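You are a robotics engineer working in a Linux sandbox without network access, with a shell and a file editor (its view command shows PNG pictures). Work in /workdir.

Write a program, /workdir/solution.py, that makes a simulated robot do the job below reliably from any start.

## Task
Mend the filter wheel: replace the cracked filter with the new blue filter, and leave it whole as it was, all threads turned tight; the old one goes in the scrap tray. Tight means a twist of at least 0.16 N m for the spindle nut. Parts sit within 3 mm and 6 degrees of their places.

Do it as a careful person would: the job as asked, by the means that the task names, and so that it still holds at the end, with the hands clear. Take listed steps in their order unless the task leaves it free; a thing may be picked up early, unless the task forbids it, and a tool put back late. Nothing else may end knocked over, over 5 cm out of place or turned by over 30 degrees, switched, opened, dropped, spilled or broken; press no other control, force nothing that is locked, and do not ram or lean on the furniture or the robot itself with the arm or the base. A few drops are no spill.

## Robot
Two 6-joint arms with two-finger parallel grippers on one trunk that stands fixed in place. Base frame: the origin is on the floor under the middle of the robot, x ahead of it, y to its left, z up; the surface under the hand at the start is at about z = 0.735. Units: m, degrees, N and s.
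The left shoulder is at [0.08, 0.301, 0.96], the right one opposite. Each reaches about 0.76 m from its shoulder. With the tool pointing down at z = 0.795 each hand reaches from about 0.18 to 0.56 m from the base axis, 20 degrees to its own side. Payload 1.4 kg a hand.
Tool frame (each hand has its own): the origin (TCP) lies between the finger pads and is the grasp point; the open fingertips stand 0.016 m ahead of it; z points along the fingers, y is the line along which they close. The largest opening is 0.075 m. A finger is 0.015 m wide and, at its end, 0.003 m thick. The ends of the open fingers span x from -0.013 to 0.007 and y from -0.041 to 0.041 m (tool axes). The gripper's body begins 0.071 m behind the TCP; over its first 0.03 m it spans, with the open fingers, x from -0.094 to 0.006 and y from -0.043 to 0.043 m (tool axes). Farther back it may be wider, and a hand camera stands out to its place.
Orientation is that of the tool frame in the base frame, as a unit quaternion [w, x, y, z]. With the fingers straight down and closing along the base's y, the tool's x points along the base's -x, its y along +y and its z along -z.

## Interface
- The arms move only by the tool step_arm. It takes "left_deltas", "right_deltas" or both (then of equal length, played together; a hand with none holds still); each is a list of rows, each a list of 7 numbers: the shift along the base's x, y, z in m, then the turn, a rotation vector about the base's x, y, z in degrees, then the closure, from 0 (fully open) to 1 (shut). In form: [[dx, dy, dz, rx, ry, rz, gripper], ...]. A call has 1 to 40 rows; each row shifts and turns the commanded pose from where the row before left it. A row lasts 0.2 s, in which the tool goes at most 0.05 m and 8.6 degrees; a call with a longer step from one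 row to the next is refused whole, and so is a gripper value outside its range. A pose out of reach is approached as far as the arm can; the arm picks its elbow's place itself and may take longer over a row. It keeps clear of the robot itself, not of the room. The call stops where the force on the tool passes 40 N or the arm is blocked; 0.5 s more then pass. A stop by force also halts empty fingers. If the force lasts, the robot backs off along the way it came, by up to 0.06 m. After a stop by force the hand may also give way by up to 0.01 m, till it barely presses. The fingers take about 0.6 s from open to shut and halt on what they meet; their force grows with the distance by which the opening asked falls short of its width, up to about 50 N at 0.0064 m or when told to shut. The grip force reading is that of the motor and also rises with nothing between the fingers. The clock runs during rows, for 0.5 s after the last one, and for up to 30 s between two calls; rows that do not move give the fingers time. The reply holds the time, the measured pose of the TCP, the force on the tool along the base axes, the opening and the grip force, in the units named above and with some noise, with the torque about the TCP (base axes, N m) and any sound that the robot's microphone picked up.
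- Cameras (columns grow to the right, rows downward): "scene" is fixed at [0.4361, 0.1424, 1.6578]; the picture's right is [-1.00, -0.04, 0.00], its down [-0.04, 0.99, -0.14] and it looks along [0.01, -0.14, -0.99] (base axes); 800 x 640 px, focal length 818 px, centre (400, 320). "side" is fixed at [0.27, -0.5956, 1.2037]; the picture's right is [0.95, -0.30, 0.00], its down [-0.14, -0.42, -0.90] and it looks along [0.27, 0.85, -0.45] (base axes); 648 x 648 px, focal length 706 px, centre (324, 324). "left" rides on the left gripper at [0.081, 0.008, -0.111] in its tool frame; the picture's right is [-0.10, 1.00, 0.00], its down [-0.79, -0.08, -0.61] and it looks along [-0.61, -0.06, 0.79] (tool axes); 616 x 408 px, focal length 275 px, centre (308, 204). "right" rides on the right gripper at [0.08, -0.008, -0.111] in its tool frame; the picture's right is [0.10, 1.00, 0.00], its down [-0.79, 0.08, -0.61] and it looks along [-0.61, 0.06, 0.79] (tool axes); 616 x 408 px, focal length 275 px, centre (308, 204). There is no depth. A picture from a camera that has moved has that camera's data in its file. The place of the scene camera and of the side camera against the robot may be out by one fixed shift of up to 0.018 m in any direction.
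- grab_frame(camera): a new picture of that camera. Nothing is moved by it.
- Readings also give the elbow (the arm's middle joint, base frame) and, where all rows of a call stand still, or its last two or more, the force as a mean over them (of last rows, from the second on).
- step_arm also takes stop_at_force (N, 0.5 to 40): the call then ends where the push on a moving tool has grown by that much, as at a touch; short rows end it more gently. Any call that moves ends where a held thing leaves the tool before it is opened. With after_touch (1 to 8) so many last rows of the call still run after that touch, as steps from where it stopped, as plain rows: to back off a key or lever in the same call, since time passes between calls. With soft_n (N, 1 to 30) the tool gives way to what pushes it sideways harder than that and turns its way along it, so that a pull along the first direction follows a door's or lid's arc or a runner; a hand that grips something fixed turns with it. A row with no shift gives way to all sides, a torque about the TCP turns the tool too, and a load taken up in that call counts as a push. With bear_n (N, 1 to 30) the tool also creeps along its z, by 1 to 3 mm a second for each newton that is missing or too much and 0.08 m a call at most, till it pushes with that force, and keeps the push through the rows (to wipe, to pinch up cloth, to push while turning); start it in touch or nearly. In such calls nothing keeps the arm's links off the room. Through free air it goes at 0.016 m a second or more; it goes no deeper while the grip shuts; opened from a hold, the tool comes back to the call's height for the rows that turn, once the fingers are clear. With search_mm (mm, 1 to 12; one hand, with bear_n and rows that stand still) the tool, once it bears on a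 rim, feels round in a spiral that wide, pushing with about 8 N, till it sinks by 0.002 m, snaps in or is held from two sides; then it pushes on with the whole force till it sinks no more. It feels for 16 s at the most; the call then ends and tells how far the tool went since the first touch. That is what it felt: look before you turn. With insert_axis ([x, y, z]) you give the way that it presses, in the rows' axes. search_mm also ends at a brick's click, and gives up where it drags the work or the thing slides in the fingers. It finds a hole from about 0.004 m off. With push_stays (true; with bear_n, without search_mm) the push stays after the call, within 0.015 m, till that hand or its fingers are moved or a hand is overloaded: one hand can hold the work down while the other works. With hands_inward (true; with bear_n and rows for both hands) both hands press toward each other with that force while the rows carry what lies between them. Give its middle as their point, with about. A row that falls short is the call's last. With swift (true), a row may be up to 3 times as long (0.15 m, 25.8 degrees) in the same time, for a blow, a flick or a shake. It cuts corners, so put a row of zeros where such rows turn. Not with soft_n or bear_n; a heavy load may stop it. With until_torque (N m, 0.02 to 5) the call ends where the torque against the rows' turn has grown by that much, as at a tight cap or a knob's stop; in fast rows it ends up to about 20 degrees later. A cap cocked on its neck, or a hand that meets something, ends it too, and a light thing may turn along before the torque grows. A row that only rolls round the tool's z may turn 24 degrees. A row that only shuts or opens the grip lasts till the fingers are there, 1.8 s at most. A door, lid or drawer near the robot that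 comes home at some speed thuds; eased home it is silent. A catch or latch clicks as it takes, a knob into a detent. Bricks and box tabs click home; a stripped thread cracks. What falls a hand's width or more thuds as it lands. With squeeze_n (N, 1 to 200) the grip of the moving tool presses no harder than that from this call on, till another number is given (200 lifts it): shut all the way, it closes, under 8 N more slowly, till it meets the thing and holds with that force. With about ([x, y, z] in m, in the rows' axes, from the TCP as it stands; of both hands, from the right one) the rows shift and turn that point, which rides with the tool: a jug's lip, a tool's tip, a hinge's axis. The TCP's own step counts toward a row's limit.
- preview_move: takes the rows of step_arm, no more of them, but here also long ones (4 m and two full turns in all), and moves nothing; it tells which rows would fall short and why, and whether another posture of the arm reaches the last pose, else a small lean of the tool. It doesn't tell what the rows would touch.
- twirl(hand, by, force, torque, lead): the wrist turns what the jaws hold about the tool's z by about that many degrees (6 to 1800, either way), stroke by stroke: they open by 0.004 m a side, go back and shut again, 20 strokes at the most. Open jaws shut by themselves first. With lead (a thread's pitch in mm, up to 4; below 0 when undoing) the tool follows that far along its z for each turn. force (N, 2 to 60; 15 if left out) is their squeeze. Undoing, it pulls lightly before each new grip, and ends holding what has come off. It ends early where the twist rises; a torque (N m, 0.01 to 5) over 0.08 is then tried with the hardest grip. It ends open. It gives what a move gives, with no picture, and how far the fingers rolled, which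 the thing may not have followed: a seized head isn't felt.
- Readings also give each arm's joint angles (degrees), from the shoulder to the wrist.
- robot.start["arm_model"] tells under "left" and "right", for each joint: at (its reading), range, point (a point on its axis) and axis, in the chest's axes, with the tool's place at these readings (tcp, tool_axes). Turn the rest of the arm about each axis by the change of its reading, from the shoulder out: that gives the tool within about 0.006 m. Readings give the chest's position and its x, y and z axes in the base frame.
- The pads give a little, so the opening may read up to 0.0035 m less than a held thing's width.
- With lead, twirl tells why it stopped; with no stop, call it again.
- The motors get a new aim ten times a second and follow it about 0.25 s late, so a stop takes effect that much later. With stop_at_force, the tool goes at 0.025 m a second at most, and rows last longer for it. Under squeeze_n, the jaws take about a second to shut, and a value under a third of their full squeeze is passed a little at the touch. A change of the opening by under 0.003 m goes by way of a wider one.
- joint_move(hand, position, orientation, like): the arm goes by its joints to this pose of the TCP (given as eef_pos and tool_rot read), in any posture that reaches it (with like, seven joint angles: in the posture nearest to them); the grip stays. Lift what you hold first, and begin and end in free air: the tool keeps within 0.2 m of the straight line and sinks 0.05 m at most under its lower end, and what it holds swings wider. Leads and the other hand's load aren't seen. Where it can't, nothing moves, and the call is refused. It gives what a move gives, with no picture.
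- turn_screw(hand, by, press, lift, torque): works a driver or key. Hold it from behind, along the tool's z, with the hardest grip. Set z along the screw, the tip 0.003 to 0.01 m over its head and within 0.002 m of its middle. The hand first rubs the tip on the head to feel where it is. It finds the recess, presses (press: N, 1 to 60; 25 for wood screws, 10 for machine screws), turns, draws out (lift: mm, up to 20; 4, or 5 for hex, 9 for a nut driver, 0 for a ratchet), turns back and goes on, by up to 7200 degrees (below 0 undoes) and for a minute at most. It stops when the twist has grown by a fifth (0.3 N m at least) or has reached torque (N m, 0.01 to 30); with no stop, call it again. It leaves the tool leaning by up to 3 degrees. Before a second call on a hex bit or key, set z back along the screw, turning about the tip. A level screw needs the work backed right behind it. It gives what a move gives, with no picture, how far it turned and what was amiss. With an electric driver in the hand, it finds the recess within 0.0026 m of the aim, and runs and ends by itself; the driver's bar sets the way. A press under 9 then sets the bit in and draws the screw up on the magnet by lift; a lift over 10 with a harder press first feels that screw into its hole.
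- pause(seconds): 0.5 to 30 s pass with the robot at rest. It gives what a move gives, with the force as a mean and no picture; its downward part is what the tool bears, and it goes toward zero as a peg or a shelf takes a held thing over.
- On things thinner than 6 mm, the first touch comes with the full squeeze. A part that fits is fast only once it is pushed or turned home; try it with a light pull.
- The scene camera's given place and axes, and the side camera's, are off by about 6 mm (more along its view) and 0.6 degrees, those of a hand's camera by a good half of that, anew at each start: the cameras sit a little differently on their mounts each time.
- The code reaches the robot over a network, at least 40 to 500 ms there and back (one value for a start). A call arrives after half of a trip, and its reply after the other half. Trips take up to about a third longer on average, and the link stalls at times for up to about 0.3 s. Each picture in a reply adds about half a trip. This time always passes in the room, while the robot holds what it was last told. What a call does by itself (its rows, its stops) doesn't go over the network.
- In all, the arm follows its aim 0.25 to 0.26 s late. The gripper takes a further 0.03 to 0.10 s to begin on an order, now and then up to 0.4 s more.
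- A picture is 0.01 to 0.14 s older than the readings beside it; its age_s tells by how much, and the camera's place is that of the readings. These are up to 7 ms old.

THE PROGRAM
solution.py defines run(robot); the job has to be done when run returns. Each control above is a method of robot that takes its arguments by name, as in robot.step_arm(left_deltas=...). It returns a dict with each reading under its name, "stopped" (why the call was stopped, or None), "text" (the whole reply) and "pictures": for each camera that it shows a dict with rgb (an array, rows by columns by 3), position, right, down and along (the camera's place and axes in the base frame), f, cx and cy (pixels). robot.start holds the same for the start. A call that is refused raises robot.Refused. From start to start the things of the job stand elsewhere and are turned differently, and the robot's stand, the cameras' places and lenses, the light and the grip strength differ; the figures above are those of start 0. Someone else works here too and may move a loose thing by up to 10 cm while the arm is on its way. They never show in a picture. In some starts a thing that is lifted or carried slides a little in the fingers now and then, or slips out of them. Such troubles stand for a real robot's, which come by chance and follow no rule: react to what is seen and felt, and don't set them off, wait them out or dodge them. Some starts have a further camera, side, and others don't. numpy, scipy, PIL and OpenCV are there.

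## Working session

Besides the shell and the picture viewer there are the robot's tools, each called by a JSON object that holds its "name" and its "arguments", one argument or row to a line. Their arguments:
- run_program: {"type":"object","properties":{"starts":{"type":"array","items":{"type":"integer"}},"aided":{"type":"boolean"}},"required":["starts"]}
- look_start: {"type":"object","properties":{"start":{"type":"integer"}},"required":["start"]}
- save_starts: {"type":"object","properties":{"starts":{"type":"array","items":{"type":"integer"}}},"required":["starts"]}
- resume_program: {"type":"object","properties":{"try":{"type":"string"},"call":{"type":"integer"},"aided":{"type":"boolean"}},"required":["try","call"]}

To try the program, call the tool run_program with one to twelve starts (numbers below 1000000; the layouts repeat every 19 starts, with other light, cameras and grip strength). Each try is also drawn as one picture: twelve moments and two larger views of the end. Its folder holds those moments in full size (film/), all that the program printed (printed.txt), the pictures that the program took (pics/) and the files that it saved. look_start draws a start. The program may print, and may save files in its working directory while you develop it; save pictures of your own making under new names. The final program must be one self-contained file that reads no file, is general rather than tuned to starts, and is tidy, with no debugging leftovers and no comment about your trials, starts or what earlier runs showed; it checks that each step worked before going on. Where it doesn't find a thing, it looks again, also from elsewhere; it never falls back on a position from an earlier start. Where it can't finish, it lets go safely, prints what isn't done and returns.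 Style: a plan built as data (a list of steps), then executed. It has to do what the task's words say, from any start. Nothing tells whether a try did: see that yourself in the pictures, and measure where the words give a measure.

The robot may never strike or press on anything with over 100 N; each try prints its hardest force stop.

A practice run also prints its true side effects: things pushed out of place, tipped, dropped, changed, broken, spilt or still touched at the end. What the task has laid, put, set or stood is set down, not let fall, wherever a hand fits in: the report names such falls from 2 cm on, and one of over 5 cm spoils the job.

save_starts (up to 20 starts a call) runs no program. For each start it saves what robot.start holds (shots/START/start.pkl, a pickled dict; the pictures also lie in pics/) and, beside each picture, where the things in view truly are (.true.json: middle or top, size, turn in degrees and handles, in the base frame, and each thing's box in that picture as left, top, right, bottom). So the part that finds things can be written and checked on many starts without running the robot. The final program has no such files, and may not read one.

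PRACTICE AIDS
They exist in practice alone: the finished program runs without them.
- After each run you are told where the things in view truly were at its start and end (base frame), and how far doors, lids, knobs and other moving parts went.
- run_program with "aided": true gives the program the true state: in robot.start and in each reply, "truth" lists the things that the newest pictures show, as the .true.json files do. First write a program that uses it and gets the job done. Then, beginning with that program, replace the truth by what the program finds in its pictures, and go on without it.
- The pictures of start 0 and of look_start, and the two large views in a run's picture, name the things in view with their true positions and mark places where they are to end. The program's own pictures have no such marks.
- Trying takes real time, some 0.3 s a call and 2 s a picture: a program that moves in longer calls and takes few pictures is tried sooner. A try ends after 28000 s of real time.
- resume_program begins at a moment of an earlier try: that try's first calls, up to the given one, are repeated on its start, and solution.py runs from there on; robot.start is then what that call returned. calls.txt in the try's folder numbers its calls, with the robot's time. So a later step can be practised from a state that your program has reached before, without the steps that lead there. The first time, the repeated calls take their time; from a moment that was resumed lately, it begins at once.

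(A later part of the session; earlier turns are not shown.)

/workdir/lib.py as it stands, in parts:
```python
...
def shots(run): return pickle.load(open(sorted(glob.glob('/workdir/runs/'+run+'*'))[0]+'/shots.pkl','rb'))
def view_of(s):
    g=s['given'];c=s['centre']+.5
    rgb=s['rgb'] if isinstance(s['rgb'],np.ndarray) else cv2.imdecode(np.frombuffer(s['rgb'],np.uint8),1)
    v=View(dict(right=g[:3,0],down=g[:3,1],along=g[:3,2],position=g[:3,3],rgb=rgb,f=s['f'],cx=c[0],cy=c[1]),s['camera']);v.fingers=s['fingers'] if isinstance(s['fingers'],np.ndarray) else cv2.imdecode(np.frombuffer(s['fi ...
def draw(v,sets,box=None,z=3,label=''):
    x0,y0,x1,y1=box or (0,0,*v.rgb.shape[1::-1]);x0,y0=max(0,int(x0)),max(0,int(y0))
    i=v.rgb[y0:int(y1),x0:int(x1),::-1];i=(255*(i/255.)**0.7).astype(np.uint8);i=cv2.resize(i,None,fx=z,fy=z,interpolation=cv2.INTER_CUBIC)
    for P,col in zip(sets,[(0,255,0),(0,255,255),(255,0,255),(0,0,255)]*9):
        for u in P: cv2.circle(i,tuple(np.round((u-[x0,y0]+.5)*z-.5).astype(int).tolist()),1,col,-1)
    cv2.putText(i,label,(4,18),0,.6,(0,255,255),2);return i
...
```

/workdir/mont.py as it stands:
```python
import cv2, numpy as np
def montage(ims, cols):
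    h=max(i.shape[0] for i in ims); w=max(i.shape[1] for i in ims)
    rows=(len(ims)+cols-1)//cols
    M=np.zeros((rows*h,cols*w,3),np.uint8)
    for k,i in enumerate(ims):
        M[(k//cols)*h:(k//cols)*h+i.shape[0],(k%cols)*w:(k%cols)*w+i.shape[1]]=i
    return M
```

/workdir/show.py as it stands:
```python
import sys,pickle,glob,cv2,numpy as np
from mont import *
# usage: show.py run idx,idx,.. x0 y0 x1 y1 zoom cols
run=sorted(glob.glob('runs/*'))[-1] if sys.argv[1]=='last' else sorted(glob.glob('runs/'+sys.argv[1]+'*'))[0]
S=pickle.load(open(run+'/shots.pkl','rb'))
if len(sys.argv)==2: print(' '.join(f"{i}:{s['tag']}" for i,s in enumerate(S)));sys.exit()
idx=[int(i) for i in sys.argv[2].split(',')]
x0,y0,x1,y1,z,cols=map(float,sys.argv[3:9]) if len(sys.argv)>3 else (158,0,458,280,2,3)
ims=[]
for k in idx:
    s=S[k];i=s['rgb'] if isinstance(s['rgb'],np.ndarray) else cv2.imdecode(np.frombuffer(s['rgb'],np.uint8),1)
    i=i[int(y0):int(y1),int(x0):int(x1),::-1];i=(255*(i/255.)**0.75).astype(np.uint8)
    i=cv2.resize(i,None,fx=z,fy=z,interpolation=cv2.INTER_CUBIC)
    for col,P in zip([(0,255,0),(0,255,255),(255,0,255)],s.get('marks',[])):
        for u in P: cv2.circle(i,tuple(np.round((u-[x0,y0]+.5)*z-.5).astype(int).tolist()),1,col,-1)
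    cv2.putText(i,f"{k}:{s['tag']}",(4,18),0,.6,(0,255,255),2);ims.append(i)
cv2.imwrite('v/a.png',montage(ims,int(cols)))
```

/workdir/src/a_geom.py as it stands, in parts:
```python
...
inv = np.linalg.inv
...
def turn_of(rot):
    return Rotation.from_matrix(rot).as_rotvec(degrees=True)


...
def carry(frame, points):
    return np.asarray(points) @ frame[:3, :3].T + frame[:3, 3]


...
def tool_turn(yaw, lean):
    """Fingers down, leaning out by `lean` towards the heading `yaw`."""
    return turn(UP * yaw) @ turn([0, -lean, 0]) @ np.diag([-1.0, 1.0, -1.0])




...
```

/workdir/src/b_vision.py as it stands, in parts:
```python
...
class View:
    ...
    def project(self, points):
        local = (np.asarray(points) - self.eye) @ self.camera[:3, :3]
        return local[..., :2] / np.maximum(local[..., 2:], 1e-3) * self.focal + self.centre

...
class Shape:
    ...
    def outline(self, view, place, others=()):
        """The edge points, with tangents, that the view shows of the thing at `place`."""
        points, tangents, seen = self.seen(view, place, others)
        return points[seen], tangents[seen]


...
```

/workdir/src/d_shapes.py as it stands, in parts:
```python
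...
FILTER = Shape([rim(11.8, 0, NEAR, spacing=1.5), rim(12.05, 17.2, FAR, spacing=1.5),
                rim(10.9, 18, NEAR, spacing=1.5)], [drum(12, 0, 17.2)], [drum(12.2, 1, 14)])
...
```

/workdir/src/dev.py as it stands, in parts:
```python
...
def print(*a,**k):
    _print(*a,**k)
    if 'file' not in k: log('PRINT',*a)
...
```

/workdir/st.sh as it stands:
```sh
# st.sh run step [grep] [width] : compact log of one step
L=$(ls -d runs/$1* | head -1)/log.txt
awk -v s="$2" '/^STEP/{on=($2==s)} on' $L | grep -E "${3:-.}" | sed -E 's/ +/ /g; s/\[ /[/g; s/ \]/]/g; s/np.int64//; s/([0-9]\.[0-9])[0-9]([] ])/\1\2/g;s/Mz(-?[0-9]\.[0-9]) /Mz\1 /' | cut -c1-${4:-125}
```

```bash
cd /workdir && for s in 1 2 3 4 6 8 9 10 11 12 13 14; do echo "== $s $(grep -m3 'scrap tray ' runs/025_start$s/log.txt | grep -v STEP | sed -E 's/ +/ /g' | tr '\n' '|')"; done; sh st.sh 025_start8 0 | head -40; python3 - <<'EOF'
from lib import *
for s in (1,2,3,4,6,8,9,10,11,12,13,14):
    S=pickle.load(open(f'runs/025_start{s}/shots.pkl','rb'))
    t=[t for t in S[0]['truth'] if 'tray' in t['name']]
    b=[x['places']['scrap tray'][0][:3,3] for x in S if 'scrap tray' in x['places']][0]
    m=[t for t in S[0]['truth'] if t['name']=='filter module'][0];bm=S[5]['places']['module'][0][:3,3]
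    print(s,t[0]['centre'] if t else None,np.round(b,3).tolist(),np.round((bm-m['centre'])[:2],3).tolist(), t[0].get('yaw'))
EOF
```

```text
== 1  scrap tray share0.64 n77 tries2 at[ 0.54 -0.15 0.73]| scrap tray share0.81 n83 tries1 d[-0.06 0.13 -5.75] turn[0.84 0.63 0.41]|
== 2  scrap tray share0.98 n118 tries1 at[ 0.42 -0.08 0.74]| scrap tray share0.79 n76 tries2 d[ 2.95 -8.17 -2.51] turn[-1.56 0.36 0.55]|
== 3  scrap tray share0.73 n88 tries2 at[ 0.58 -0.14 0.73]| scrap tray share0.72 n78 tries5 d[-1.26 -3.25 0.62] turn[-0.44 -0.37 0.45]|
== 4  scrap tray share0.75 n90 tries3 at[ 0.58 -0.14 0.7 ]|
== 6  scrap tray share0.72 n87 tries2 at[ 0.62 -0.14 0.73]| scrap tray share0.86 n83 tries1 d[2.29 1.21 3.91] turn[-0.43 -0.8 -0.25]|
== 8  scrap tray share0.99 n119 tries3 at[ 0.65 -0.05 0.71]|
== 9  scrap tray share0.67 n80 tries2 at[ 0.7 -0.06 0.73]| scrap tray share0.91 n88 tries1 d[-2.11 -5.87 1.66] turn[-0.33 -0.99 -1.19]| scrap tray share0.90 n94 tries1 d[ 0.41 0.02 -0.56] turn[-0.63 -0.85 -0.07]|
== 10  scrap tray share0.93 n112 tries1 at[ 0.58 -0.15 0.73]| scrap tray share0.79 n78 tries2 d[ 2.61 0.91 -11.9 ] turn[-0.73 -0.11 0.05]|
== 11  scrap tray share0.77 n92 tries2 at[ 0.68 -0.04 0.73]| scrap tray share0.96 n112 tries1 d[-0.6 0.56 -0.29] turn[-0.11 0.2 -1.51]|
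== 12  scrap tray share0.67 n80 tries2 at[ 0.54 -0.24 0.73]| scrap tray share0.95 n91 tries2 d[-7.98 0.16 -9.93] turn[-1.01 -0.24 0.35]|
== 13  scrap tray share1.00 n120 tries1 at[ 0.6 -0.05 0.74]| scrap tray share0.83 n81 tries2 d[ 0.57 -3.39 -4.13] turn[-1.12 0.33 0.62]|
== 14  scrap tray share0.72 n86 tries2 at[0.52 0.08 0.73]| scrap tray share0.83 n83 tries1 d[-0.23 -3.55 3.54] turn[-1.1 0.27 0.05]|
STEP 0 survey scrap tray, new filter call 0 real 0s
 1 t2 l travel n7 cmd[-72.4 154.5 -13.3] got[-72.9 153.8 -13.2] at[269.5 419.3 980.1] y0 l0 F[2.6 0.8 1.1] Mz0.0 w75.2
 2 t6 r travel n16 cmd[-2.2 -396.8 -13.1] got[-2.3 -395.7 -14.] at[269.9 -418.9 979.1] y0 l0 F[-2.8 2. -1.4] Mz-0.0 w75.1
 3 look#0 scene pictures
 module share0.9 n443 tries1 at[0.5 0.1 0.7]
 4 t9 l engage n1 cmd[0.5 0.7 -0.1] got[-0.1 1.3 -0.2] at[-230.2 270.5 244.9] y-0 l0 F[-1.8 -1.2 -1.6] Mz0.0 w75.2
 5 t10 l jaws n1 cmd[0. 0. 0.] got[0.7 -0.1 -0.5] at[-229.5 270.4 244.4] y-0 l0 F[1.3 -0.1 0.8] Mz0.0 w30.0
 7 t12 l jaws n1 cmd[0. 0. 0.] got[0.2 -0.2 0.] at[-229.3 270.2 244.4] y-0 l0 F[-0.3 0.3 -0.8] Mz-0.0 w74.7
 9 t16 l travel n13 cmd[176.4 -258.6 -68.6] got[176.6 -257.8 -67.7] at[-52.7 12.4 176.7] y-19 l12 F[-6.2 2.3 -1.5] Mz-0.0 w74
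 10 look#1 left study_module
 module share0.8 n317 tries2 d[-12.1 -0.1 -5.1] turn[0.9 2.4 -1.4]
 11 t18 l travel n5 cmd[-1.6 -34.7 -3.6] got[-0.2 -35.4 -3.8] at[-49.0 -20.8 175.8] y16 l12 F[-0.5 1.4 -0.5] Mz-0.0 w74.7
 12 look#2 left study_module
 module share0.9 n363 tries1 d[-0.7 -1.8 0.5] turn[0.0 -0.0 -0.2]
 13 t22 l travel n11 cmd[12.6 57.8 0.3] got[11.7 58.8 -1.5] at[-36.4 39.6 173.8] y-54 l12 F[3. -1.5 1.2] Mz0.0 w74.7
 14 look#3 left study_module
 module share0.9 n338 tries1 d[0.7 1.9 -0.0] turn[0.0 0.1 0.0]
 15 t25 l travel n13 cmd[-185.9 231.5 76.1] got[-191.7 233.1 70.5] at[-229.1 271.0 244.4] y0 l0 F[-1.6 -1.3 -1.7] Mz0.0 w74.7
 16 look#4 scene pictures
 near share0.9 n216 d[0.0 0.2 -0.5] turn[0.2 0.0 0.0]
 scrap tray share0.9 n119 tries3 at[0.6 -0.0 0.7]
 new filter share0.8 n67 tries2 at[0.5 -0.0 0.7]Traceback (most recent call last):
  File "<stdin>", line 7, in <module>
IndexError: list index out of range
```

```bash
cd /workdir && sh st.sh 025_start14 7 "." 140 | grep -v "^ fit locate_seated" | head -70; echo; sh st.sh 025_start4 2 "." 260 | head -12; sh st.sh 025_start4 1 "." 140 | tail -14
```

```text
STEP 7 fit new filter call 365 real 688s
 choose new filter [0.5 -0.0]->[0.4 0.2]: None 1.5s
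 choose new filter [0.5 -0.0]->[0.3 -0.0]: ('right', (30), 13) 1.4s
 choose new filter [0.3 -0.0]->[0.4 0.2]: ('left', (-20), 10) 2.0s
 366 t488 l travel n19 cmd[-249.1 355.7 179.7] got[-248.8 347.6 183.2] at[-164.1 89.9 246.5] y0 l0 F[-1.9 -2.4 -2.5] Mz0.0 w33.7
 367 t489 r engage n1 cmd[-0.2 1.1 1.7] got[-0.5 1.6 1.9] at[-165.1 -750.8 245.2] y0 l0 F[-1.7 0.4 -0.9] Mz-0.0 w75.2
 368 t491 r jaws n1 cmd[0. 0. 0.] got[0.2 -0.1 0.] at[-164.9 -750.9 245.2] y0 l0 F[0. -0.4 1.] Mz-0.0 w30.7
 370 t492 r jaws n1 cmd[0. 0. 0.] got[-0.1 -0.1 0.] at[-165.0 -751.0 245.2] y0 l0 F[0.6 -0.8 -0.2] Mz0.0 w74.7
 372 t498 r travel n24 cmd[57.6 589.5 -24.4] got[58.5 592. -22.1] at[-106.5 -159.0 223.1] y59 l32 F[-4.6 -7.2 -3.3] Mz-0.0 w74.7
 373 look#76 right study_module
 module share0.8 n387 tries2 d[-3.7 5.4 11.7] turn[1.8 -0.5 -0.3]
 374 t501 r travel n8 cmd[114.7 -146.2 20.2] got[112.5 -144.5 21.7] at[12.5 -302.7 239.2] y94 l40 F[2.3 1.4 0.4] Mz-0.0 w74.7
 375 look#77 right study_module
 module share0.7 n325 tries2 d[-0.4 4.5 -3.3] turn[0.6 0.1 -0.]
 376 t503 r travel n6 cmd[-75.4 121.2 -19.9] got[-75.5 121.1 -22.8] at[-62.5 -183.4 220.7] y75 l32 F[-5.2 -8.8 -3.1] Mz0.1 w74.7
 377 look#78 right study_module
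 module share0.7 n350 tries2 d[0.1 -4.5 1.5] turn[-0.6 -0.0 -0.0]
 378 t505 r jaws n1 cmd[0. 0. 0.] got[0.2 -0.3 -1.7] at[-62.2 -181.4 216.4] y75 l32 F[6. 8.2 2.3] Mz-0.0 w34.0
 379 t508 r travel n13 cmd[151.1 -226.1 -135.9] got[146.7 -227.4 -134.5] at[84.5 -408.9 81.9] y30 l14 F[-5.6 -2.5 0.3] Mz0.0 w34.0
 380 look#79 right close_in
 new filter share0.8 n67 tries4 d[31.9 9.0 -2.] turn[0.4 -0.8 -0.0]
PRINT fit new filter: the new filter has moved
 381 t510 r jaws n1 cmd[0. 0. 0.] got[0.1 -0.2 0.3] at[84.6 -409.1 82.2] y30 l14 F[0.6 0. -0.1] Mz-0.0 w42.1
 382 t514 r recover n15 cmd[-0.8 -0.4 69.8] got[-0.2 -0.6 68.8] at[84.3 -409.7 151.0] y30 l13 F[-3.6 -1.8 -1.1] Mz0.0 w42.1
 choose new filter [0.5 -0.0]->[0.4 0.2]: None 1.9s
 choose new filter [0.5 -0.0]->[0.3 -0.0]: ('right', (30), 16) 3.7s
 choose new filter [0.3 -0.0]->[0.4 0.2]: ('left', (-20), 10) 2.3s
 383 t521 r jaws n1 cmd[0. 0. 0.] got[0.8 0.1 1.2] at[85.2 -409.6 152.3] y30 l13 F[-2.8 -0.9 -0.9] Mz0.0 w33.7
 384 t522 r travel n4 cmd[33.3 9.9 -70.4] got[32.4 7.3 -72.3] at[117.6 -402.3 79.9] y30 l16 F[-8. -3.1 -0.4] Mz-0.0 w33.7
 385 look#80 right close_in
 new filter share0.9 n76 tries2 d[13.8 1.8 -1.9] turn[0.5 -0.8 0.0]
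 386 t524 r close_in n4 cmd[14.2 4.2 -26.4] got[12.7 6.5 -27.4] at[130.4 -395.7 52.5] y30 l16 F[-8.7 -4.6 1.1] Mz-0.0 w33.7
 387 look#81 right close_in
 new filter share0.9 n75 tries1 d[-0.4 0.5 -1.8] turn[0.4 -0.5 -0.0]
 388 t526 r close_in n2 cmd[0.0 -2.1 -14.1] got[-1.8 -3.2 -16.3] at[128.5 -398.9 36.1] y30 l16 F[6.9 3.7 -0.3] Mz-0.0 w33.7
 389 look#82 right close_in
 new filter share0.9 n75 tries1 d[1.0 0.3 0.0] turn[0.6 -0.6 -0.0]
 390 t527 r close_in n3 cmd[3.0 1.4 -8.4] got[4.0 0.8 -7.2] at[132.6 -398.1 28.9] y30 l16 F[1.7 0.8 0.8] Mz-0.0 w33.7
 391 look#83 right close_in
 new filter share0.9 n77 tries1 d[-0.2 -0.1 -1.1] turn[0.2 -0.2 -0.]
 392 t529 r close_in n3 cmd[-1.3 0.4 -9.7] got[-2.5 0.4 -10.1] at[130.0 -397.7 18.8] y30 l16 F[-1. -0.4 -0.3] Mz0.0 w33.7
 393 look#84 right close_in
 new filter share0.8 n70 tries1 d[-0.2 1.7 -0.1] turn[0.5 -0.3 -0.0]
 394 t530 r close_in n1 cmd[0.8 1.7 0.5] got[2.0 2.6 1.6] at[132.1 -395.1 20.4] y30 l16 F[-5.3 -3.1 1.3] Mz0.0 w33.7
 395 look#85 right close_in
 new filter share0.9 n75 tries1 d[-0.8 0.8 -0.4] turn[0.3 -0.2 -0.0]
 396 t531 r close_in n1 cmd[-2.1 -0.1 -1.8] got[-4.2 -1.6 -4.1] at[127.8 -396.8 16.2] y30 l16 F[7.3 2.2 -0.8] Mz0.0 w33.7
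PRINT fit new filter: the fingers do not get round the new filter
 397 t533 r jaws n1 cmd[0. 0. 0.] got[-0.5 -0.5 -0.3] at[127.3 -397.4 15.9] y30 l15 F[-1.2 -0.3 -0.4] Mz0.0 w41.9
 398 t536 r recover n15 cmd[-0.9 -0.4 69.9] got[1.7 1.5 69.6] at[129.0 -395.8 85.5] y30 l16 F[-2.5 -0.7 -0.3] Mz0.0 w41.9
 choose new filter [0.5 -0.0]->[0.4 0.2]: None 3.1s
 choose new filter [0.5 -0.0]->[0.3 -0.0]: ('right', (30), 19) 3.5s
 choose new filter [0.3 -0.0]->[0.4 0.2]: ('left', (-20), 10) 3.3s
 399 t542 r jaws n1 cmd[0. 0. 0.] got[-0.7 -0.6 -0.1] at[128.3 -396.4 85.4] y30 l16 F[3.3 1.5 -0.4] Mz-0.0 w34.0
 400 t544 r travel n1 cmd[0.4 0.6 -12.0] got[-0.4 0.3 -12.4] at[127.8 -396.1 72.9] y30 l19 F[8. 3.7 -0.6] Mz-0.0 w34.0
 401 look#86 right close_in
 new filter share0.9 n73 tries9 d[-20.5 -10.9 -14.5] turn[-0.4 1.1 0.0]
 402 t546 r close_in n6 cmd[-18.9 -10.3 -40.3] got[-16. -8.6 -36.5] at[111.8 -404.8 36.4] y30 l19 F[5. 1.6 -1.] Mz0.0 w34.0
 403 look#87 right close_in
 new filter share0.9 n77 tries4 d[23.0 9.5 17.8] turn[0.7 -0.7 0.0]
PRINT fit new filter: the new filter has moved
 404 t548 r jaws n1 cmd[0. 0. 0.] got[-0.0 -0.0 -0.6] at[111.8 -404.8 35.8] y30 l19 F[-0.9 -0.6 -1.] Mz0.0 w41.9
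 405 t552 r recover n14 cmd[-1.2 -0.5 69.6] got[-0.4 0.3 70.1] at[111.3 -404.5 106.0] y30 l20 F[-5.2 -1.8 -1.4] Mz-0.0 w41.9
 406 t556 r travel n19 cmd[-278.3 -348.5 123.0] got[-275.9 -345.8 139.6] at[-164.5 -750.3 245.6] y0 l1 F[0.5 0.1 -1.4] Mz-0.0 w41.9
PRINT Not done from fit new filter

STEP 2 set aside spindle nut call 212 real 580s
 213 t338 l travel n10 cmd[-166.0 141.8 -82.0] got[-98.6 80.8 -45.4] at[-98.5 80.3 100.2] y50 l10 F[-4.7 0.9 0.7] Mz-0.0 w0.0 STOP stopped in row 8 (left hand): the held thing left the tool; the commanded pose is now the measured one | stopped in row 8 (left h
PRINT set aside spindle nut: the spindle nut slipped out of the fingers
 214 t340 l jaws n1 cmd[0. 0. 0.] got[0.4 0.2 -0.0] at[-98.1 80.6 100.2] y51 l10 F[0.2 0.3 0.8] Mz-0.0 w33.9
 215 t343 l recover n12 cmd[-0.0 -0. 59.8] got[-0.6 -0.2 59.1] at[-98.7 80.3 159.3] y50 l10 F[-4.2 1.1 -0.6] Mz-0.0 w33.9
 216 t345 l travel n9 cmd[-157.2 122.9 84.5] got[-155.9 122.1 87.0] at[-254.7 202.4 246.3] y0 l0 F[1.7 -0.1 -0.5] Mz0.0 w33.9
 217 look#51 scene pictures
 near share0.9 n220 d[-0.0 -0.0 0.1] turn[-0.0 -0.0 0.0]
 fit locate_seated share0.2 n21 d[0.3 0.4 4.4] turn[-0.1 0.1 0.]
 fit locate_seated share0.1 n18 d[0.4 0.6 6.7] turn[-0.3 0.2 0.]
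 fit locate_seated share0.1 n18 d[0.2 0.1 2.4] turn[0.0 0.0 -0.]
 fit locate_seated share0.1 n17 d[0.2 0.1 1.3] turn[-0.0 0.1 -0.]
 fit locate_seated share0.8 n82 d[-0.1 0.1 0.0] turn[1.0 0.2 -0.]
 202 t322 l strokes n1 cmd[-0.1 2.6 -0.9] got[0.0 1.2 -0.7] at[-0.1 -0.5 116.7] y-70 l10 F[1.4 -1.1 0.6] Mz-0.0 w39.3
 203 look#50 left strokes
 near share0.9 n91 d[-0.1 0.3 -0.2] turn[-0.3 -0.1 -0.1]
 fit locate_seated share0.8 n82 d[0.0 0.3 0.1] turn[1.1 0.1 -0.]
 204 t324 l strokes n1 cmd[-0.3 1.8 -0.2] got[-0.5 3.0 -0.7] at[-0.4 1.9 116.2] y-70 l10 F[-8.1 2.1 -0.3] Mz0.0 w39.3
 205 t325 l jaws n1 cmd[0. 0. 0.] got[-0.1 -0.5 0.3] at[-0.5 1.4 116.5] y-70 l10 F[4.5 -0.6 1.6] Mz-0.0 w24.8
 206 t329 l unscrew n16 cmd[-0.1 -2.8 0.4] got[0.1 -3.7 -0.2] at[-0.4 -2.2 116.2] y50 l10 F[-9.9 1.5 -0.6] Mz0.0 w24.8
 207 t330 l feel n1 cmd[-0.0 0. 2.] got[-0.2 0.3 1.8] at[-0.7 -1.8 118.1] y50 l10 F[-1.5 -0.8 -0.9] Mz0.0 w24.8
 208 t331 l feel n1 cmd[-0.0 0. 2.] got[-0.3 -0.0 0.6] at[-1.0 -1.9 118.7] y50 l10 F[1.9 -1.4 -1.2] Mz-0.0 w24.8
 209 t332 l feel n1 cmd[-0.0 0. 2.] got[0.3 0.6 2.7] at[-0.7 -1.3 121.5] y50 l10 F[-1.7 -0.3 -0.7] Mz-0.0 w24.8
 210 t333 l feel n1 cmd[-0.0 0. 2.] got[-0.0 -0.7 2.0] at[-0.8 -2.0 123.5] y50 l10 F[-2.2 -1.2 -1.] Mz0.0 w24.8
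 211 t334 l feel n1 cmd[-0.0 0. 2.] got[0.1 0.6 1.6] at[-0.7 -1.4 125.1] y50 l10 F[-1.5 -0.1 -1.5] Mz-0.0 w24.8
 212 t336 l unscrew n5 cmd[-0.0 0.0 20.] got[0.8 0.8 20.5] at[0.1 -0.5 145.6] y50 l10 F[-7.2 -0.2 -2.7] Mz-0.0 w24.8
```

```bash
cd /workdir && python3 show.py 025_start4; python3 - <<'EOF'
from lib import *
S=shots('025_start4')
for t in S[-1]['truth']: print(t)
EOF
ls runs/025_start4/film; cat runs/025_start4/printed.txt | tail -5
```

```text
0:s:pictures 1:l:study_module 2:l:study_module 3:l:study_module 4:s:pictures 5:s:pictures 6:l:close_in 7:l:close_in 8:l:close_in 9:l:close_in 10:l:close_in 11:l:strokes 12:l:strokes 13:l:strokes 14:l:strokes 15:l:strokes 16:l:strokes 17:l:strokes 18:l:strokes 19:l:strokes 20:l:strokes 21:l:strokes 22:l:strokes 23:l:strokes 24:l:strokes 25:l:strokes 26:l:strokes 27:l:strokes 28:l:strokes 29:l:strokes 30:l:strokes 31:l:strokes 32:l:strokes 33:l:strokes 34:l:strokes 35:l:strokes 36:l:strokes 37:l:strokes 38:l:strokes 39:l:strokes 40:l:strokes 41:l:strokes 42:l:strokes 43:l:strokes 44:l:strokes 45:l:strokes 46:l:strokes 47:l:strokes 48:l:strokes 49:l:strokes 50:l:strokes 51:s:pictures 52:s:pictures 53:l:pictures 54:l:pictures 55:l:pictures 56:l:pictures 57:l:pictures 58:l:pictures 59:r:study_module 60:r:study_module 61:r:study_module 62:r:pictures 63:r:pictures 64:s:pictures 65:s:pictures 66:l:pictures 67:l:pictures 68:l:pictures 69:l:pictures 70:l:pictures 71:l:pictures 72:r:pictures 73:r:pictures
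{'name': 'filter module', 'centre': [0.539, 0.208, 0.786], 'size': [0.16, 0.16, 0.103], 'yaw': -97.0, 'tilt': 0, 'foot_top_z': [0.735, 0.838]}
{'name': 'blue filter', 'centre': [0.534, 0.041, 0.744], 'size': [0.025, 0.025, 0.018], 'yaw': 63.0, 'tilt': 0, 'foot_top_z': [0.735, 0.753]}
{'name': 'baffle ring', 'centre': [0.494, 0.213, 0.786], 'size': [0.032, 0.032, 0.017], 'yaw': -98.0, 'tilt': 0, 'foot_top_z': [0.778, 0.795]}
{'name': 'teal filter', 'centre': [0.511, 0.172, 0.776], 'size': [0.025, 0.025, 0.018], 'yaw': -97.0, 'tilt': 0, 'foot_top_z': [0.767, 0.785]}
{'name': 'baffle ring', 'centre': [0.512, 0.172, 0.786], 'size': [0.032, 0.032, 0.017], 'yaw': -97.0, 'tilt': 0, 'foot_top_z': [0.778, 0.795]}
{'name': 'green filter', 'centre': [0.556, 0.166, 0.776], 'size': [0.025, 0.025, 0.018], 'yaw': -97.0, 'tilt': 0, 'foot_top_z': [0.767, 0.785]}
{'name': 'baffle ring', 'centre': [0.556, 0.167, 0.786], 'size': [0.032, 0.032, 0.017], 'yaw': -97.0, 'tilt': 0, 'foot_top_z': [0.778, 0.795]}
{'name': 'yellow filter', 'centre': [0.583, 0.202, 0.776], 'size': [0.025, 0.025, 0.018], 'yaw': -97.0, 'tilt': 0, 'foot_top_z': [0.767, 0.785]}
{'name': 'baffle ring', 'centre': [0.583, 0.202, 0.786], 'size': [0.032, 0.032, 0.017], 'yaw': -97.0, 'tilt': 0, 'foot_top_z': [0.778, 0.795]}
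{'name': 'red filter', 'centre': [0.566, 0.244, 0.776], 'size': [0.025, 0.025, 0.018], 'yaw': -97.0, 'tilt': 0, 'foot_top_z': [0.767, 0.785]}
{'name': 'baffle ring', 'centre': [0.566, 0.243, 0.786], 'size': [0.032, 0.032, 0.017], 'yaw': -97.0, 'tilt': 0, 'foot_top_z': [0.778, 0.795]}
{'name': 'purple filter', 'centre': [0.521, 0.249, 0.776], 'size': [0.025, 0.025, 0.018], 'yaw': -97.0, 'tilt': 0, 'foot_top_z': [0.767, 0.785]}
{'name': 'baffle ring', 'centre': [0.521, 0.249, 0.786], 'size': [0.032, 0.032, 0.017], 'yaw': -97.0, 'tilt': 0, 'foot_top_z': [0.778, 0.795]}
{'name': 'wheel cover', 'centre': [0.538, 0.208, 0.801], 'size': [0.128, 0.126, 0.02], 'yaw': -97.0, 'tilt': 0, 'foot_top_z': [0.791, 0.811]}
{'name': 'belt pulley', 'centre': [0.538, 0.208, 0.818], 'size': [0.044, 0.044, 0.014], 'yaw': -97.0, 'tilt': 0, 'foot_top_z': [0.811, 0.825]}
{'name': 'spindle nut', 'centre': [0.494, 0.202, 0.804], 'size': [0.026, 0.026, 0.018], 'yaw': -34.0, 'tilt': 180, 'foot_top_z': [0.795, 0.813]}
00_0s.png
01_19s.png
02_38s.png
03_64s.png
04_87s.png
05_114s.png
06_150s.png
07_190s.png
08_238s.png
09_296s.png
10_364s.png
11_444s.png
set aside spindle nut: the spindle nut slipped out of the fingers
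set aside spindle nut: the spindle nut is nowhere to be seen
set aside spindle nut: the spindle nut is nowhere to be seen
Not done from set aside spindle nut
```

```bash
cd /workdir && python3 show.py 025_start14 80,86,87 200 20 420 240 2.4 3; cp v/a.png v/b.png; python3 - <<'EOF'
import cv2,numpy as np
from lib import *
S=shots('025_start4')
ims=[]
for k,box in ((51,(230,330,400,500)),(53,(200,20,420,240)),(57,(200,20,420,240))):
    v=view_of(S[k]);c=v.project(np.array([S[k]['places']['module'][0][:3,3]+(0,0,.05)]))[0];h=70 if k==51 else 100
    ims.append(cv2.resize(draw(v,[],(c[0]-h,c[1]-h,c[0]+h,c[1]+h),3,str(k)),(528,528)))
cv2.imwrite('v/a.png',np.vstack([cv2.imread('v/b.png'),np.hstack(ims)]))
EOF
```

```text
(no output)
```

View /workdir/v/a.png

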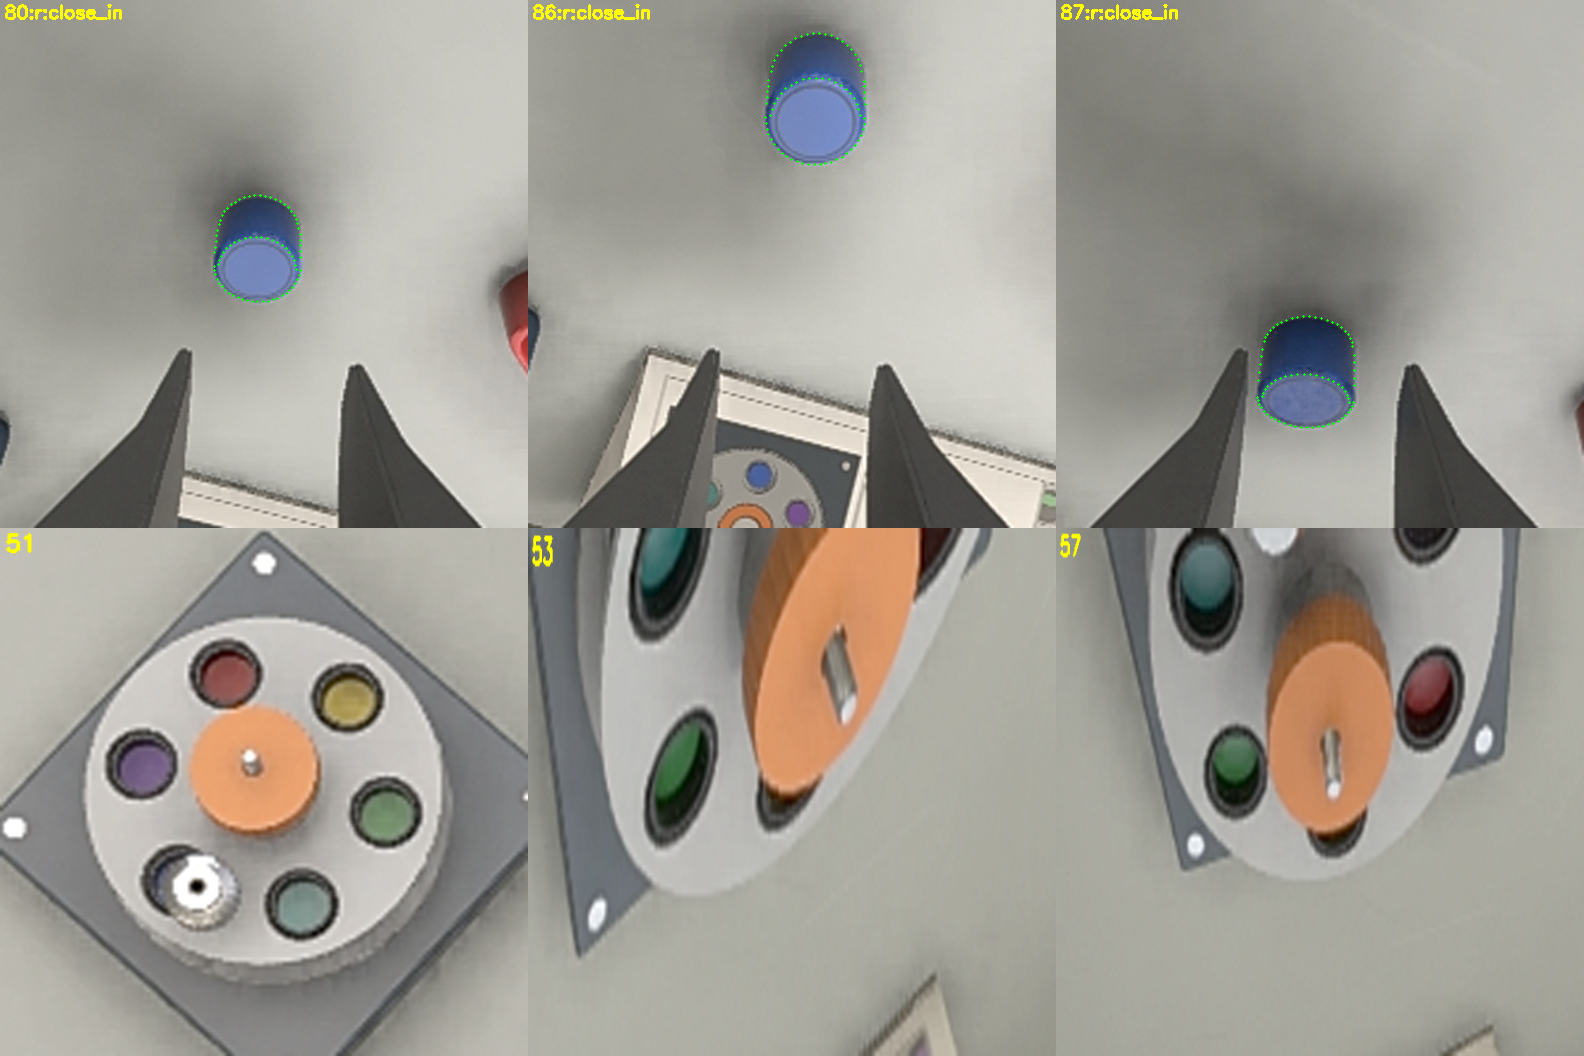

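```bash
cd /workdir && python3 - <<'EOF'
from lib import *
S=shots('025_start14')
for k in range(79,88):
    s=S[k];t=[t for t in s['truth'] if t['name']=='blue filter' and t['centre'][2]<.76 and t['centre'][1]<0]
    d=inv(s['given'])@s['camera']
    print(k,[x['centre'] for x in t],np.round(s['places']['new filter'][0][:3,3],4).tolist(),d[:3,3]*1e3,turn_of(d[:3,:3]), np.round(s['tool'][:3,3],3).tolist())
EOF
grep -n "^40[01]\b\|^ *40[01] \|^ *399 " runs/025_start14/calls.txt | cut -c1-200
```

```text
79 [[0.561, -0.072, 0.744]] [0.521, -0.0774, 0.7354] [-3.65  0.4   7.36] [ 1.8   0.68 -0.22] [0.519, -0.078, 0.817]
80 [[0.568, -0.069, 0.744]] [0.5529, -0.0684, 0.7334] [-3.75 -2.05  7.98] [ 2.02  0.63 -0.24] [0.553, -0.071, 0.815]
81 [[0.568, -0.069, 0.744]] [0.5668, -0.0666, 0.7314] [-3.26 -3.95  7.4 ] [ 2.12  0.68 -0.11] [0.565, -0.064, 0.788]
82 [[0.568, -0.069, 0.744]] [0.5663, -0.066, 0.7295] [-3.14 -3.57  7.26] [ 2.05  0.73 -0.25] [0.563, -0.068, 0.771]
83 [[0.568, -0.069, 0.744]] [0.5674, -0.0656, 0.7295] [-3.6  -4.18  6.81] [ 2.02  0.67 -0.26] [0.568, -0.067, 0.764]
84 [[0.568, -0.069, 0.744]] [0.5671, -0.0658, 0.7284] [-3.41 -4.22  7.17] [ 2.05  0.79 -0.12] [0.565, -0.066, 0.754]
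85 [[0.568, -0.069, 0.744]] [0.5669, -0.0641, 0.7283] [-2.95 -4.29  6.94] [ 2.17  0.63 -0.17] [0.567, -0.064, 0.755]
86 [[0.568, -0.069, 0.744]] [0.5661, -0.0632, 0.7278] [-3.78 -0.44  7.78] [ 1.43  0.52 -0.24] [0.563, -0.065, 0.808]
87 [[0.568, -0.069, 0.744]] [0.5455, -0.0741, 0.7133] [-3.47 -1.79  6.97] [ 1.86  0.56 -0.15] [0.547, -0.073, 0.771]
399:399 542.5 s step_arm
400:400 543.5 s step_arm
401:401 543.7 s grab_frame
```

```bash
cd /workdir && ls runs/025_start14/pics | tail -8; python3 - <<'EOF'
from lib import *
S=shots('025_start14')
ims=[]
for k in (85,86,87):
    s=S[k];v=view_of(s);P=S[85]['places']['new filter'][0]
    ims.append(draw(v,[v.project(carry(P,FILTER.outline(v,P)[0]))],(100,0,520,330),1.4,str(k)))
    print(k,turn_of(s['tool'][:3,:3]@tool_turn(30,0).T), s['f'])
cv2.imwrite('v/a.png',np.hstack(ims))
EOF
```

```text
436_right.json
436_right.png
438_right.json
438_right.png
444_right.json
444_right.png
446_right.json
446_right.png
85 [  8.14 -14.08  -0.18] 275.1
86 [  9.19 -16.18  -0.18] 275.1
87 [  9.49 -16.8   -0.3 ] 275.1
```

View /workdir/v/a.png

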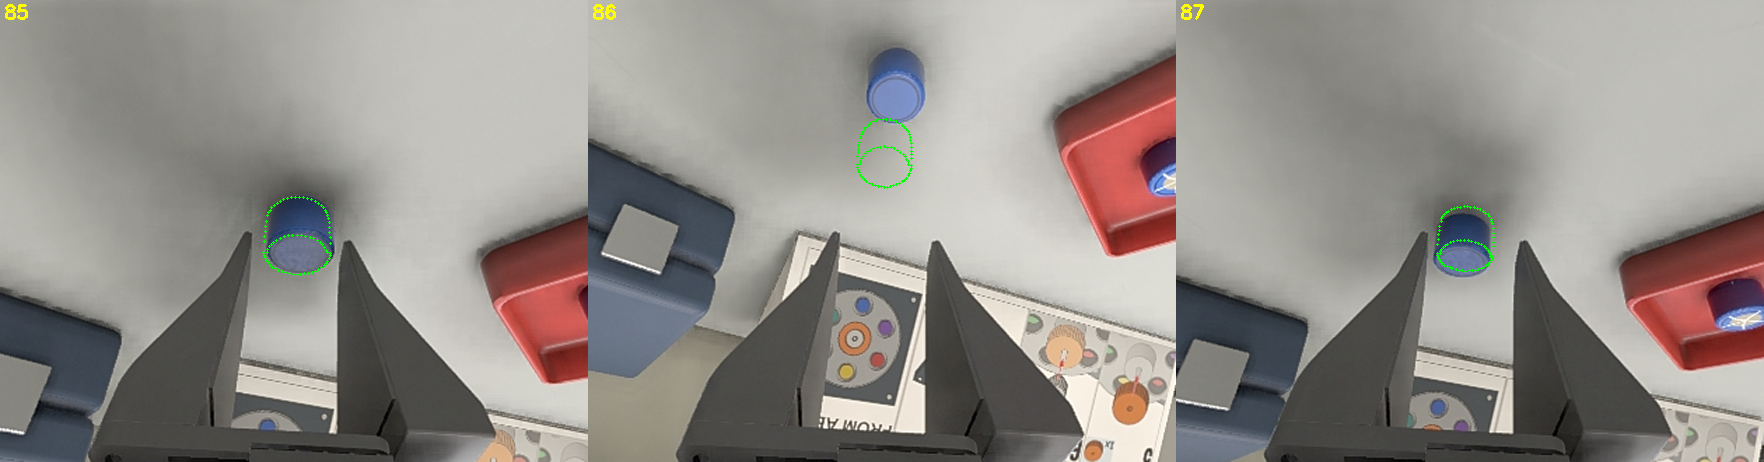

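```bash
cd /workdir && sh st.sh 025_start9 6 "." 130 | grep -v "fit locate_seated\|choose" | awk '/r set_down|right set_down/{on=1} on' | cut -c1-110 | head -48
```

```text
 408 look#92 right set_down
 belief-truth blue filter [10.0 143.9 44.2] tilt0/0.2
 fit mind_grip share0.9 n52 d[0.1 -0.0 -0.1] turn[0.0 -0.1 -0.]
 409 look#93 right set_down
 belief-truth blue filter [10.1 143.9 44.1] tilt0/0.2
 scrap tray share0.9 n88 tries1 d[-2.1 -5.8 1.6] turn[-0.3 -0.9 -1.1]
 410 t617 r set_down n3 cmd[-2.2 -6.6 -15.2] got[-2.1 -5.7 -15.8] at[156.2 -252.4 51.6] y19 l49 F[11.9 4.5 -3.
 411 t618 r feel n1 cmd[-0.0 -0. -2.2] got[0.7 -0.3 -0.5] at[156.9 -252.7 51.0] y19 l50 F[4.4 1. -1.1] Mz0.0 w
 412 t619 r feel n1 cmd[-0.0 -0. -2.2] got[0.1 -0.2 -3.3] at[157.0 -252.9 47.7] y19 l49 F[-7.8 -2.1 1.7] Mz-0.
 413 t620 r feel n1 cmd[-0.0 -0. -2.2] got[-1. -0.2 -4.0] at[156.0 -253.2 43.6] y19 l49 F[5.1 1.4 0.3] Mz0.0 w
 414 t621 r feel n1 cmd[-0.0 -0. -2.2] got[0.8 0.2 -0.0] at[156.9 -252.9 43.5] y19 l50 F[-4.8 -1.8 0.4] Mz-0.0
 415 t622 r feel n1 cmd[-0.0 -0. -2.2] got[-0.0 -0.0 -2.1] at[156.9 -252.9 41.4] y19 l49 F[-4. -1.9 0.4] Mz-0.
 416 t623 r feel n1 cmd[-0.0 -0. -2.2] got[0.4 0.1 -1.1] at[157.3 -252.8 40.3] y19 l50 F[-0.8 -0.3 1.] Mz0.0 w
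 417 t624 r feel n1 cmd[0.0 0. 3.0] got[-1.2 -0.7 -0.6] at[156.1 -253.6 39.7] y19 l49 F[4.3 2.7 -1.8] Mz-0.0 w
 418 t625 r feel n1 cmd[-0.0 -0. -2.2] got[1.1 0.4 0.6] at[157.2 -253.1 40.3] y19 l50 F[-9.8 -4.1 1.2] Mz0.0 w
 419 t626 r feel n1 cmd[0.0 0. 2.8] got[-0.5 0.2 0.4] at[156.7 -252.9 40.7] y19 l50 F[4.9 2.6 -1.2] Mz0.0 w23.
PRINT scrap cracked filter: something is in the way under the cracked filter
 420 t630 r recover n14 cmd[1.0 0.4 69.8] got[-0.1 -0.5 71.1] at[156.6 -253.4 111.9] y19 l50 F[-2.9 -0.9 0.6] 
 421 t634 r travel n12 cmd[-285.9 71.9 -41.0] got[-283.5 78.1 -43.6] at[-126.8 -175.3 68.2] y19 l49 F[2.5 3.4 
 422 look#94 right set_down
 belief-truth teal filter [-101.6 -133.3 12.9] tilt0/0.7
 fit mind_grip share0.8 n48 d[0.1 0.3 -0.2] turn[0.0 0.0 -0.]
 423 t635 r set_down n3 cmd[-0.3 -0.3 -16.2] got[-0.7 -0.7 -15.5] at[-127.6 -176.0 52.6] y19 l50 F[-1.3 -0.4 1
 424 t636 r feel n1 cmd[0.0 0.0 -2.1] got[0.5 -0.4 -2.1] at[-127.0 -176.4 50.5] y18 l50 F[0.1 0. 0.8] Mz-0.0 w
 425 t638 r feel n1 cmd[0.0 0.0 -2.1] got[-0.5 0.3 -2.8] at[-127.5 -176.0 47.6] y19 l50 F[-1.5 -1.6 0.4] Mz0.0
 426 t639 r feel n1 cmd[0.0 0.0 -2.1] got[0.3 -0.4 -2.2] at[-127.1 -176.5 45.3] y18 l50 F[-1.2 0.4 2.1] Mz-0.0
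 427 t640 r feel n1 cmd[0.0 0.0 -2.1] got[0.3 -0.0 -1.7] at[-126.7 -176.5 43.6] y18 l50 F[0.6 0.7 1.1] Mz-0.0 
 428 t641 r feel n1 cmd[0.0 0.0 -2.1] got[-0.7 -0.0 -3.3] at[-127.5 -176.5 40.3] y19 l50 F[-0.1 -0.1 1.1] Mz-0
 429 t642 r feel n1 cmd[0.0 0.0 -2.1] got[-0.2 0.0 -1.8] at[-127.7 -176.4 38.4] y19 l50 F[-0.6 -1.4 0.8] Mz0.0
 430 t643 r feel n1 cmd[0.0 0.0 -2.1] got[-0.0 0.3 -2.5] at[-127.7 -176.1 35.9] y19 l50 F[-1.5 -1.5 2.5] Mz0.0
 431 t644 r feel n1 cmd[0.0 0.0 -2.1] got[0.3 -0.2 -1.2] at[-127.3 -176.3 34.6] y18 l50 F[0.1 -0.2 2.4] Mz0.0 
 432 t645 r feel n1 cmd[0.0 0.0 -2.1] got[-0.0 0.2 -3.1] at[-127.4 -176.0 31.5] y19 l50 F[-2.8 -1.4 1.8] Mz0.0
 433 t646 r feel n1 cmd[0.0 0.0 -2.1] got[0.1 -0.4 -1.0] at[-127.2 -176.4 30.4] y18 l50 F[0.2 0.8 1.] Mz0.0 w2
 434 t647 r feel n1 cmd[0.0 0.0 -2.1] got[-0.9 0.4 -3.0] at[-128.1 -176. 27.3] y19 l50 F[-0.5 -0.5 0.7] Mz-0.0
 435 t648 r feel n1 cmd[0.0 0.0 -2.1] got[0.3 -0.3 -1.3] at[-127.7 -176.3 26.0] y19 l50 F[-0.1 0. 1.5] Mz-0.0 
 436 t649 r feel n1 cmd[0.0 0.0 -2.1] got[0.2 0.1 -3.3] at[-127.5 -176.1 22.6] y19 l50 F[-0.5 -0.5 1.] Mz-0.0 
 437 t650 r feel n1 cmd[0.0 0.0 -2.1] got[-0.0 -0.4 -2.0] at[-127.5 -176.5 20.5] y18 l50 F[-2.2 -1.9 2.1] Mz-0
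 438 t651 r feel n1 cmd[0.0 0.0 -2.1] got[-0.3 -0.0 -2.8] at[-127.8 -176.6 17.7] y19 l50 F[-1.2 -1.6 2.4] Mz-0
 439 t652 r feel n1 cmd[0.0 0.0 -2.1] got[1.3 0.6 -0.2] at[-126.5 -175.9 17.4] y18 l50 F[-2.4 -2.2 3.5] Mz-0.0
 440 t653 r feel n1 cmd[0.0 0.0 -2.1] got[1.1 1.4 -0.4] at[-125.4 -174.4 17.0] y18 l51 F[-3.6 -2.8 4.8] Mz0.0 
 441 t654 r feel n1 cmd[-0.0 -0.0 3.5] got[-0.7 -0.7 0.8] at[-126.1 -175.2 17.8] y18 l51 F[0.4 1.2 0.2] Mz-0.0
 442 t656 r jaws n1 cmd[0. 0. 0.] got[-0.4 -0.3 -0.4] at[-126.5 -175.5 17.4] y19 l50 F[0.6 0.3 -1.4] Mz0.0 w33
 443 t658 r let_go n6 cmd[-0.3 -0.4 34.0] got[-1.0 -0.8 34.2] at[-127.6 -176.3 51.6] y18 l50 F[1.1 1.5 -1.8] M
 444 look#95 right transfer
 cracked filter share0.8 n68 tries1 d[2.0 0.9 -4.4] turn[0.8 -0.6 -0.1]
 445 t662 r jaws n1 cmd[0. 0. 0.] got[0. 0.1 0.1] at[-127.6 -176.2 51.7] y18 l50 F[0.8 0.6 -0.6] Mz0.0 w33.7
 446 t663 r travel n2 cmd[2.0 0.4 21.1] got[3.0 0.2 21.9] at[-124.5 -175.9 73.6] y30 l51 F[-2.4 -2.1 1.2] Mz-0
 447 look#96 right close_in
```

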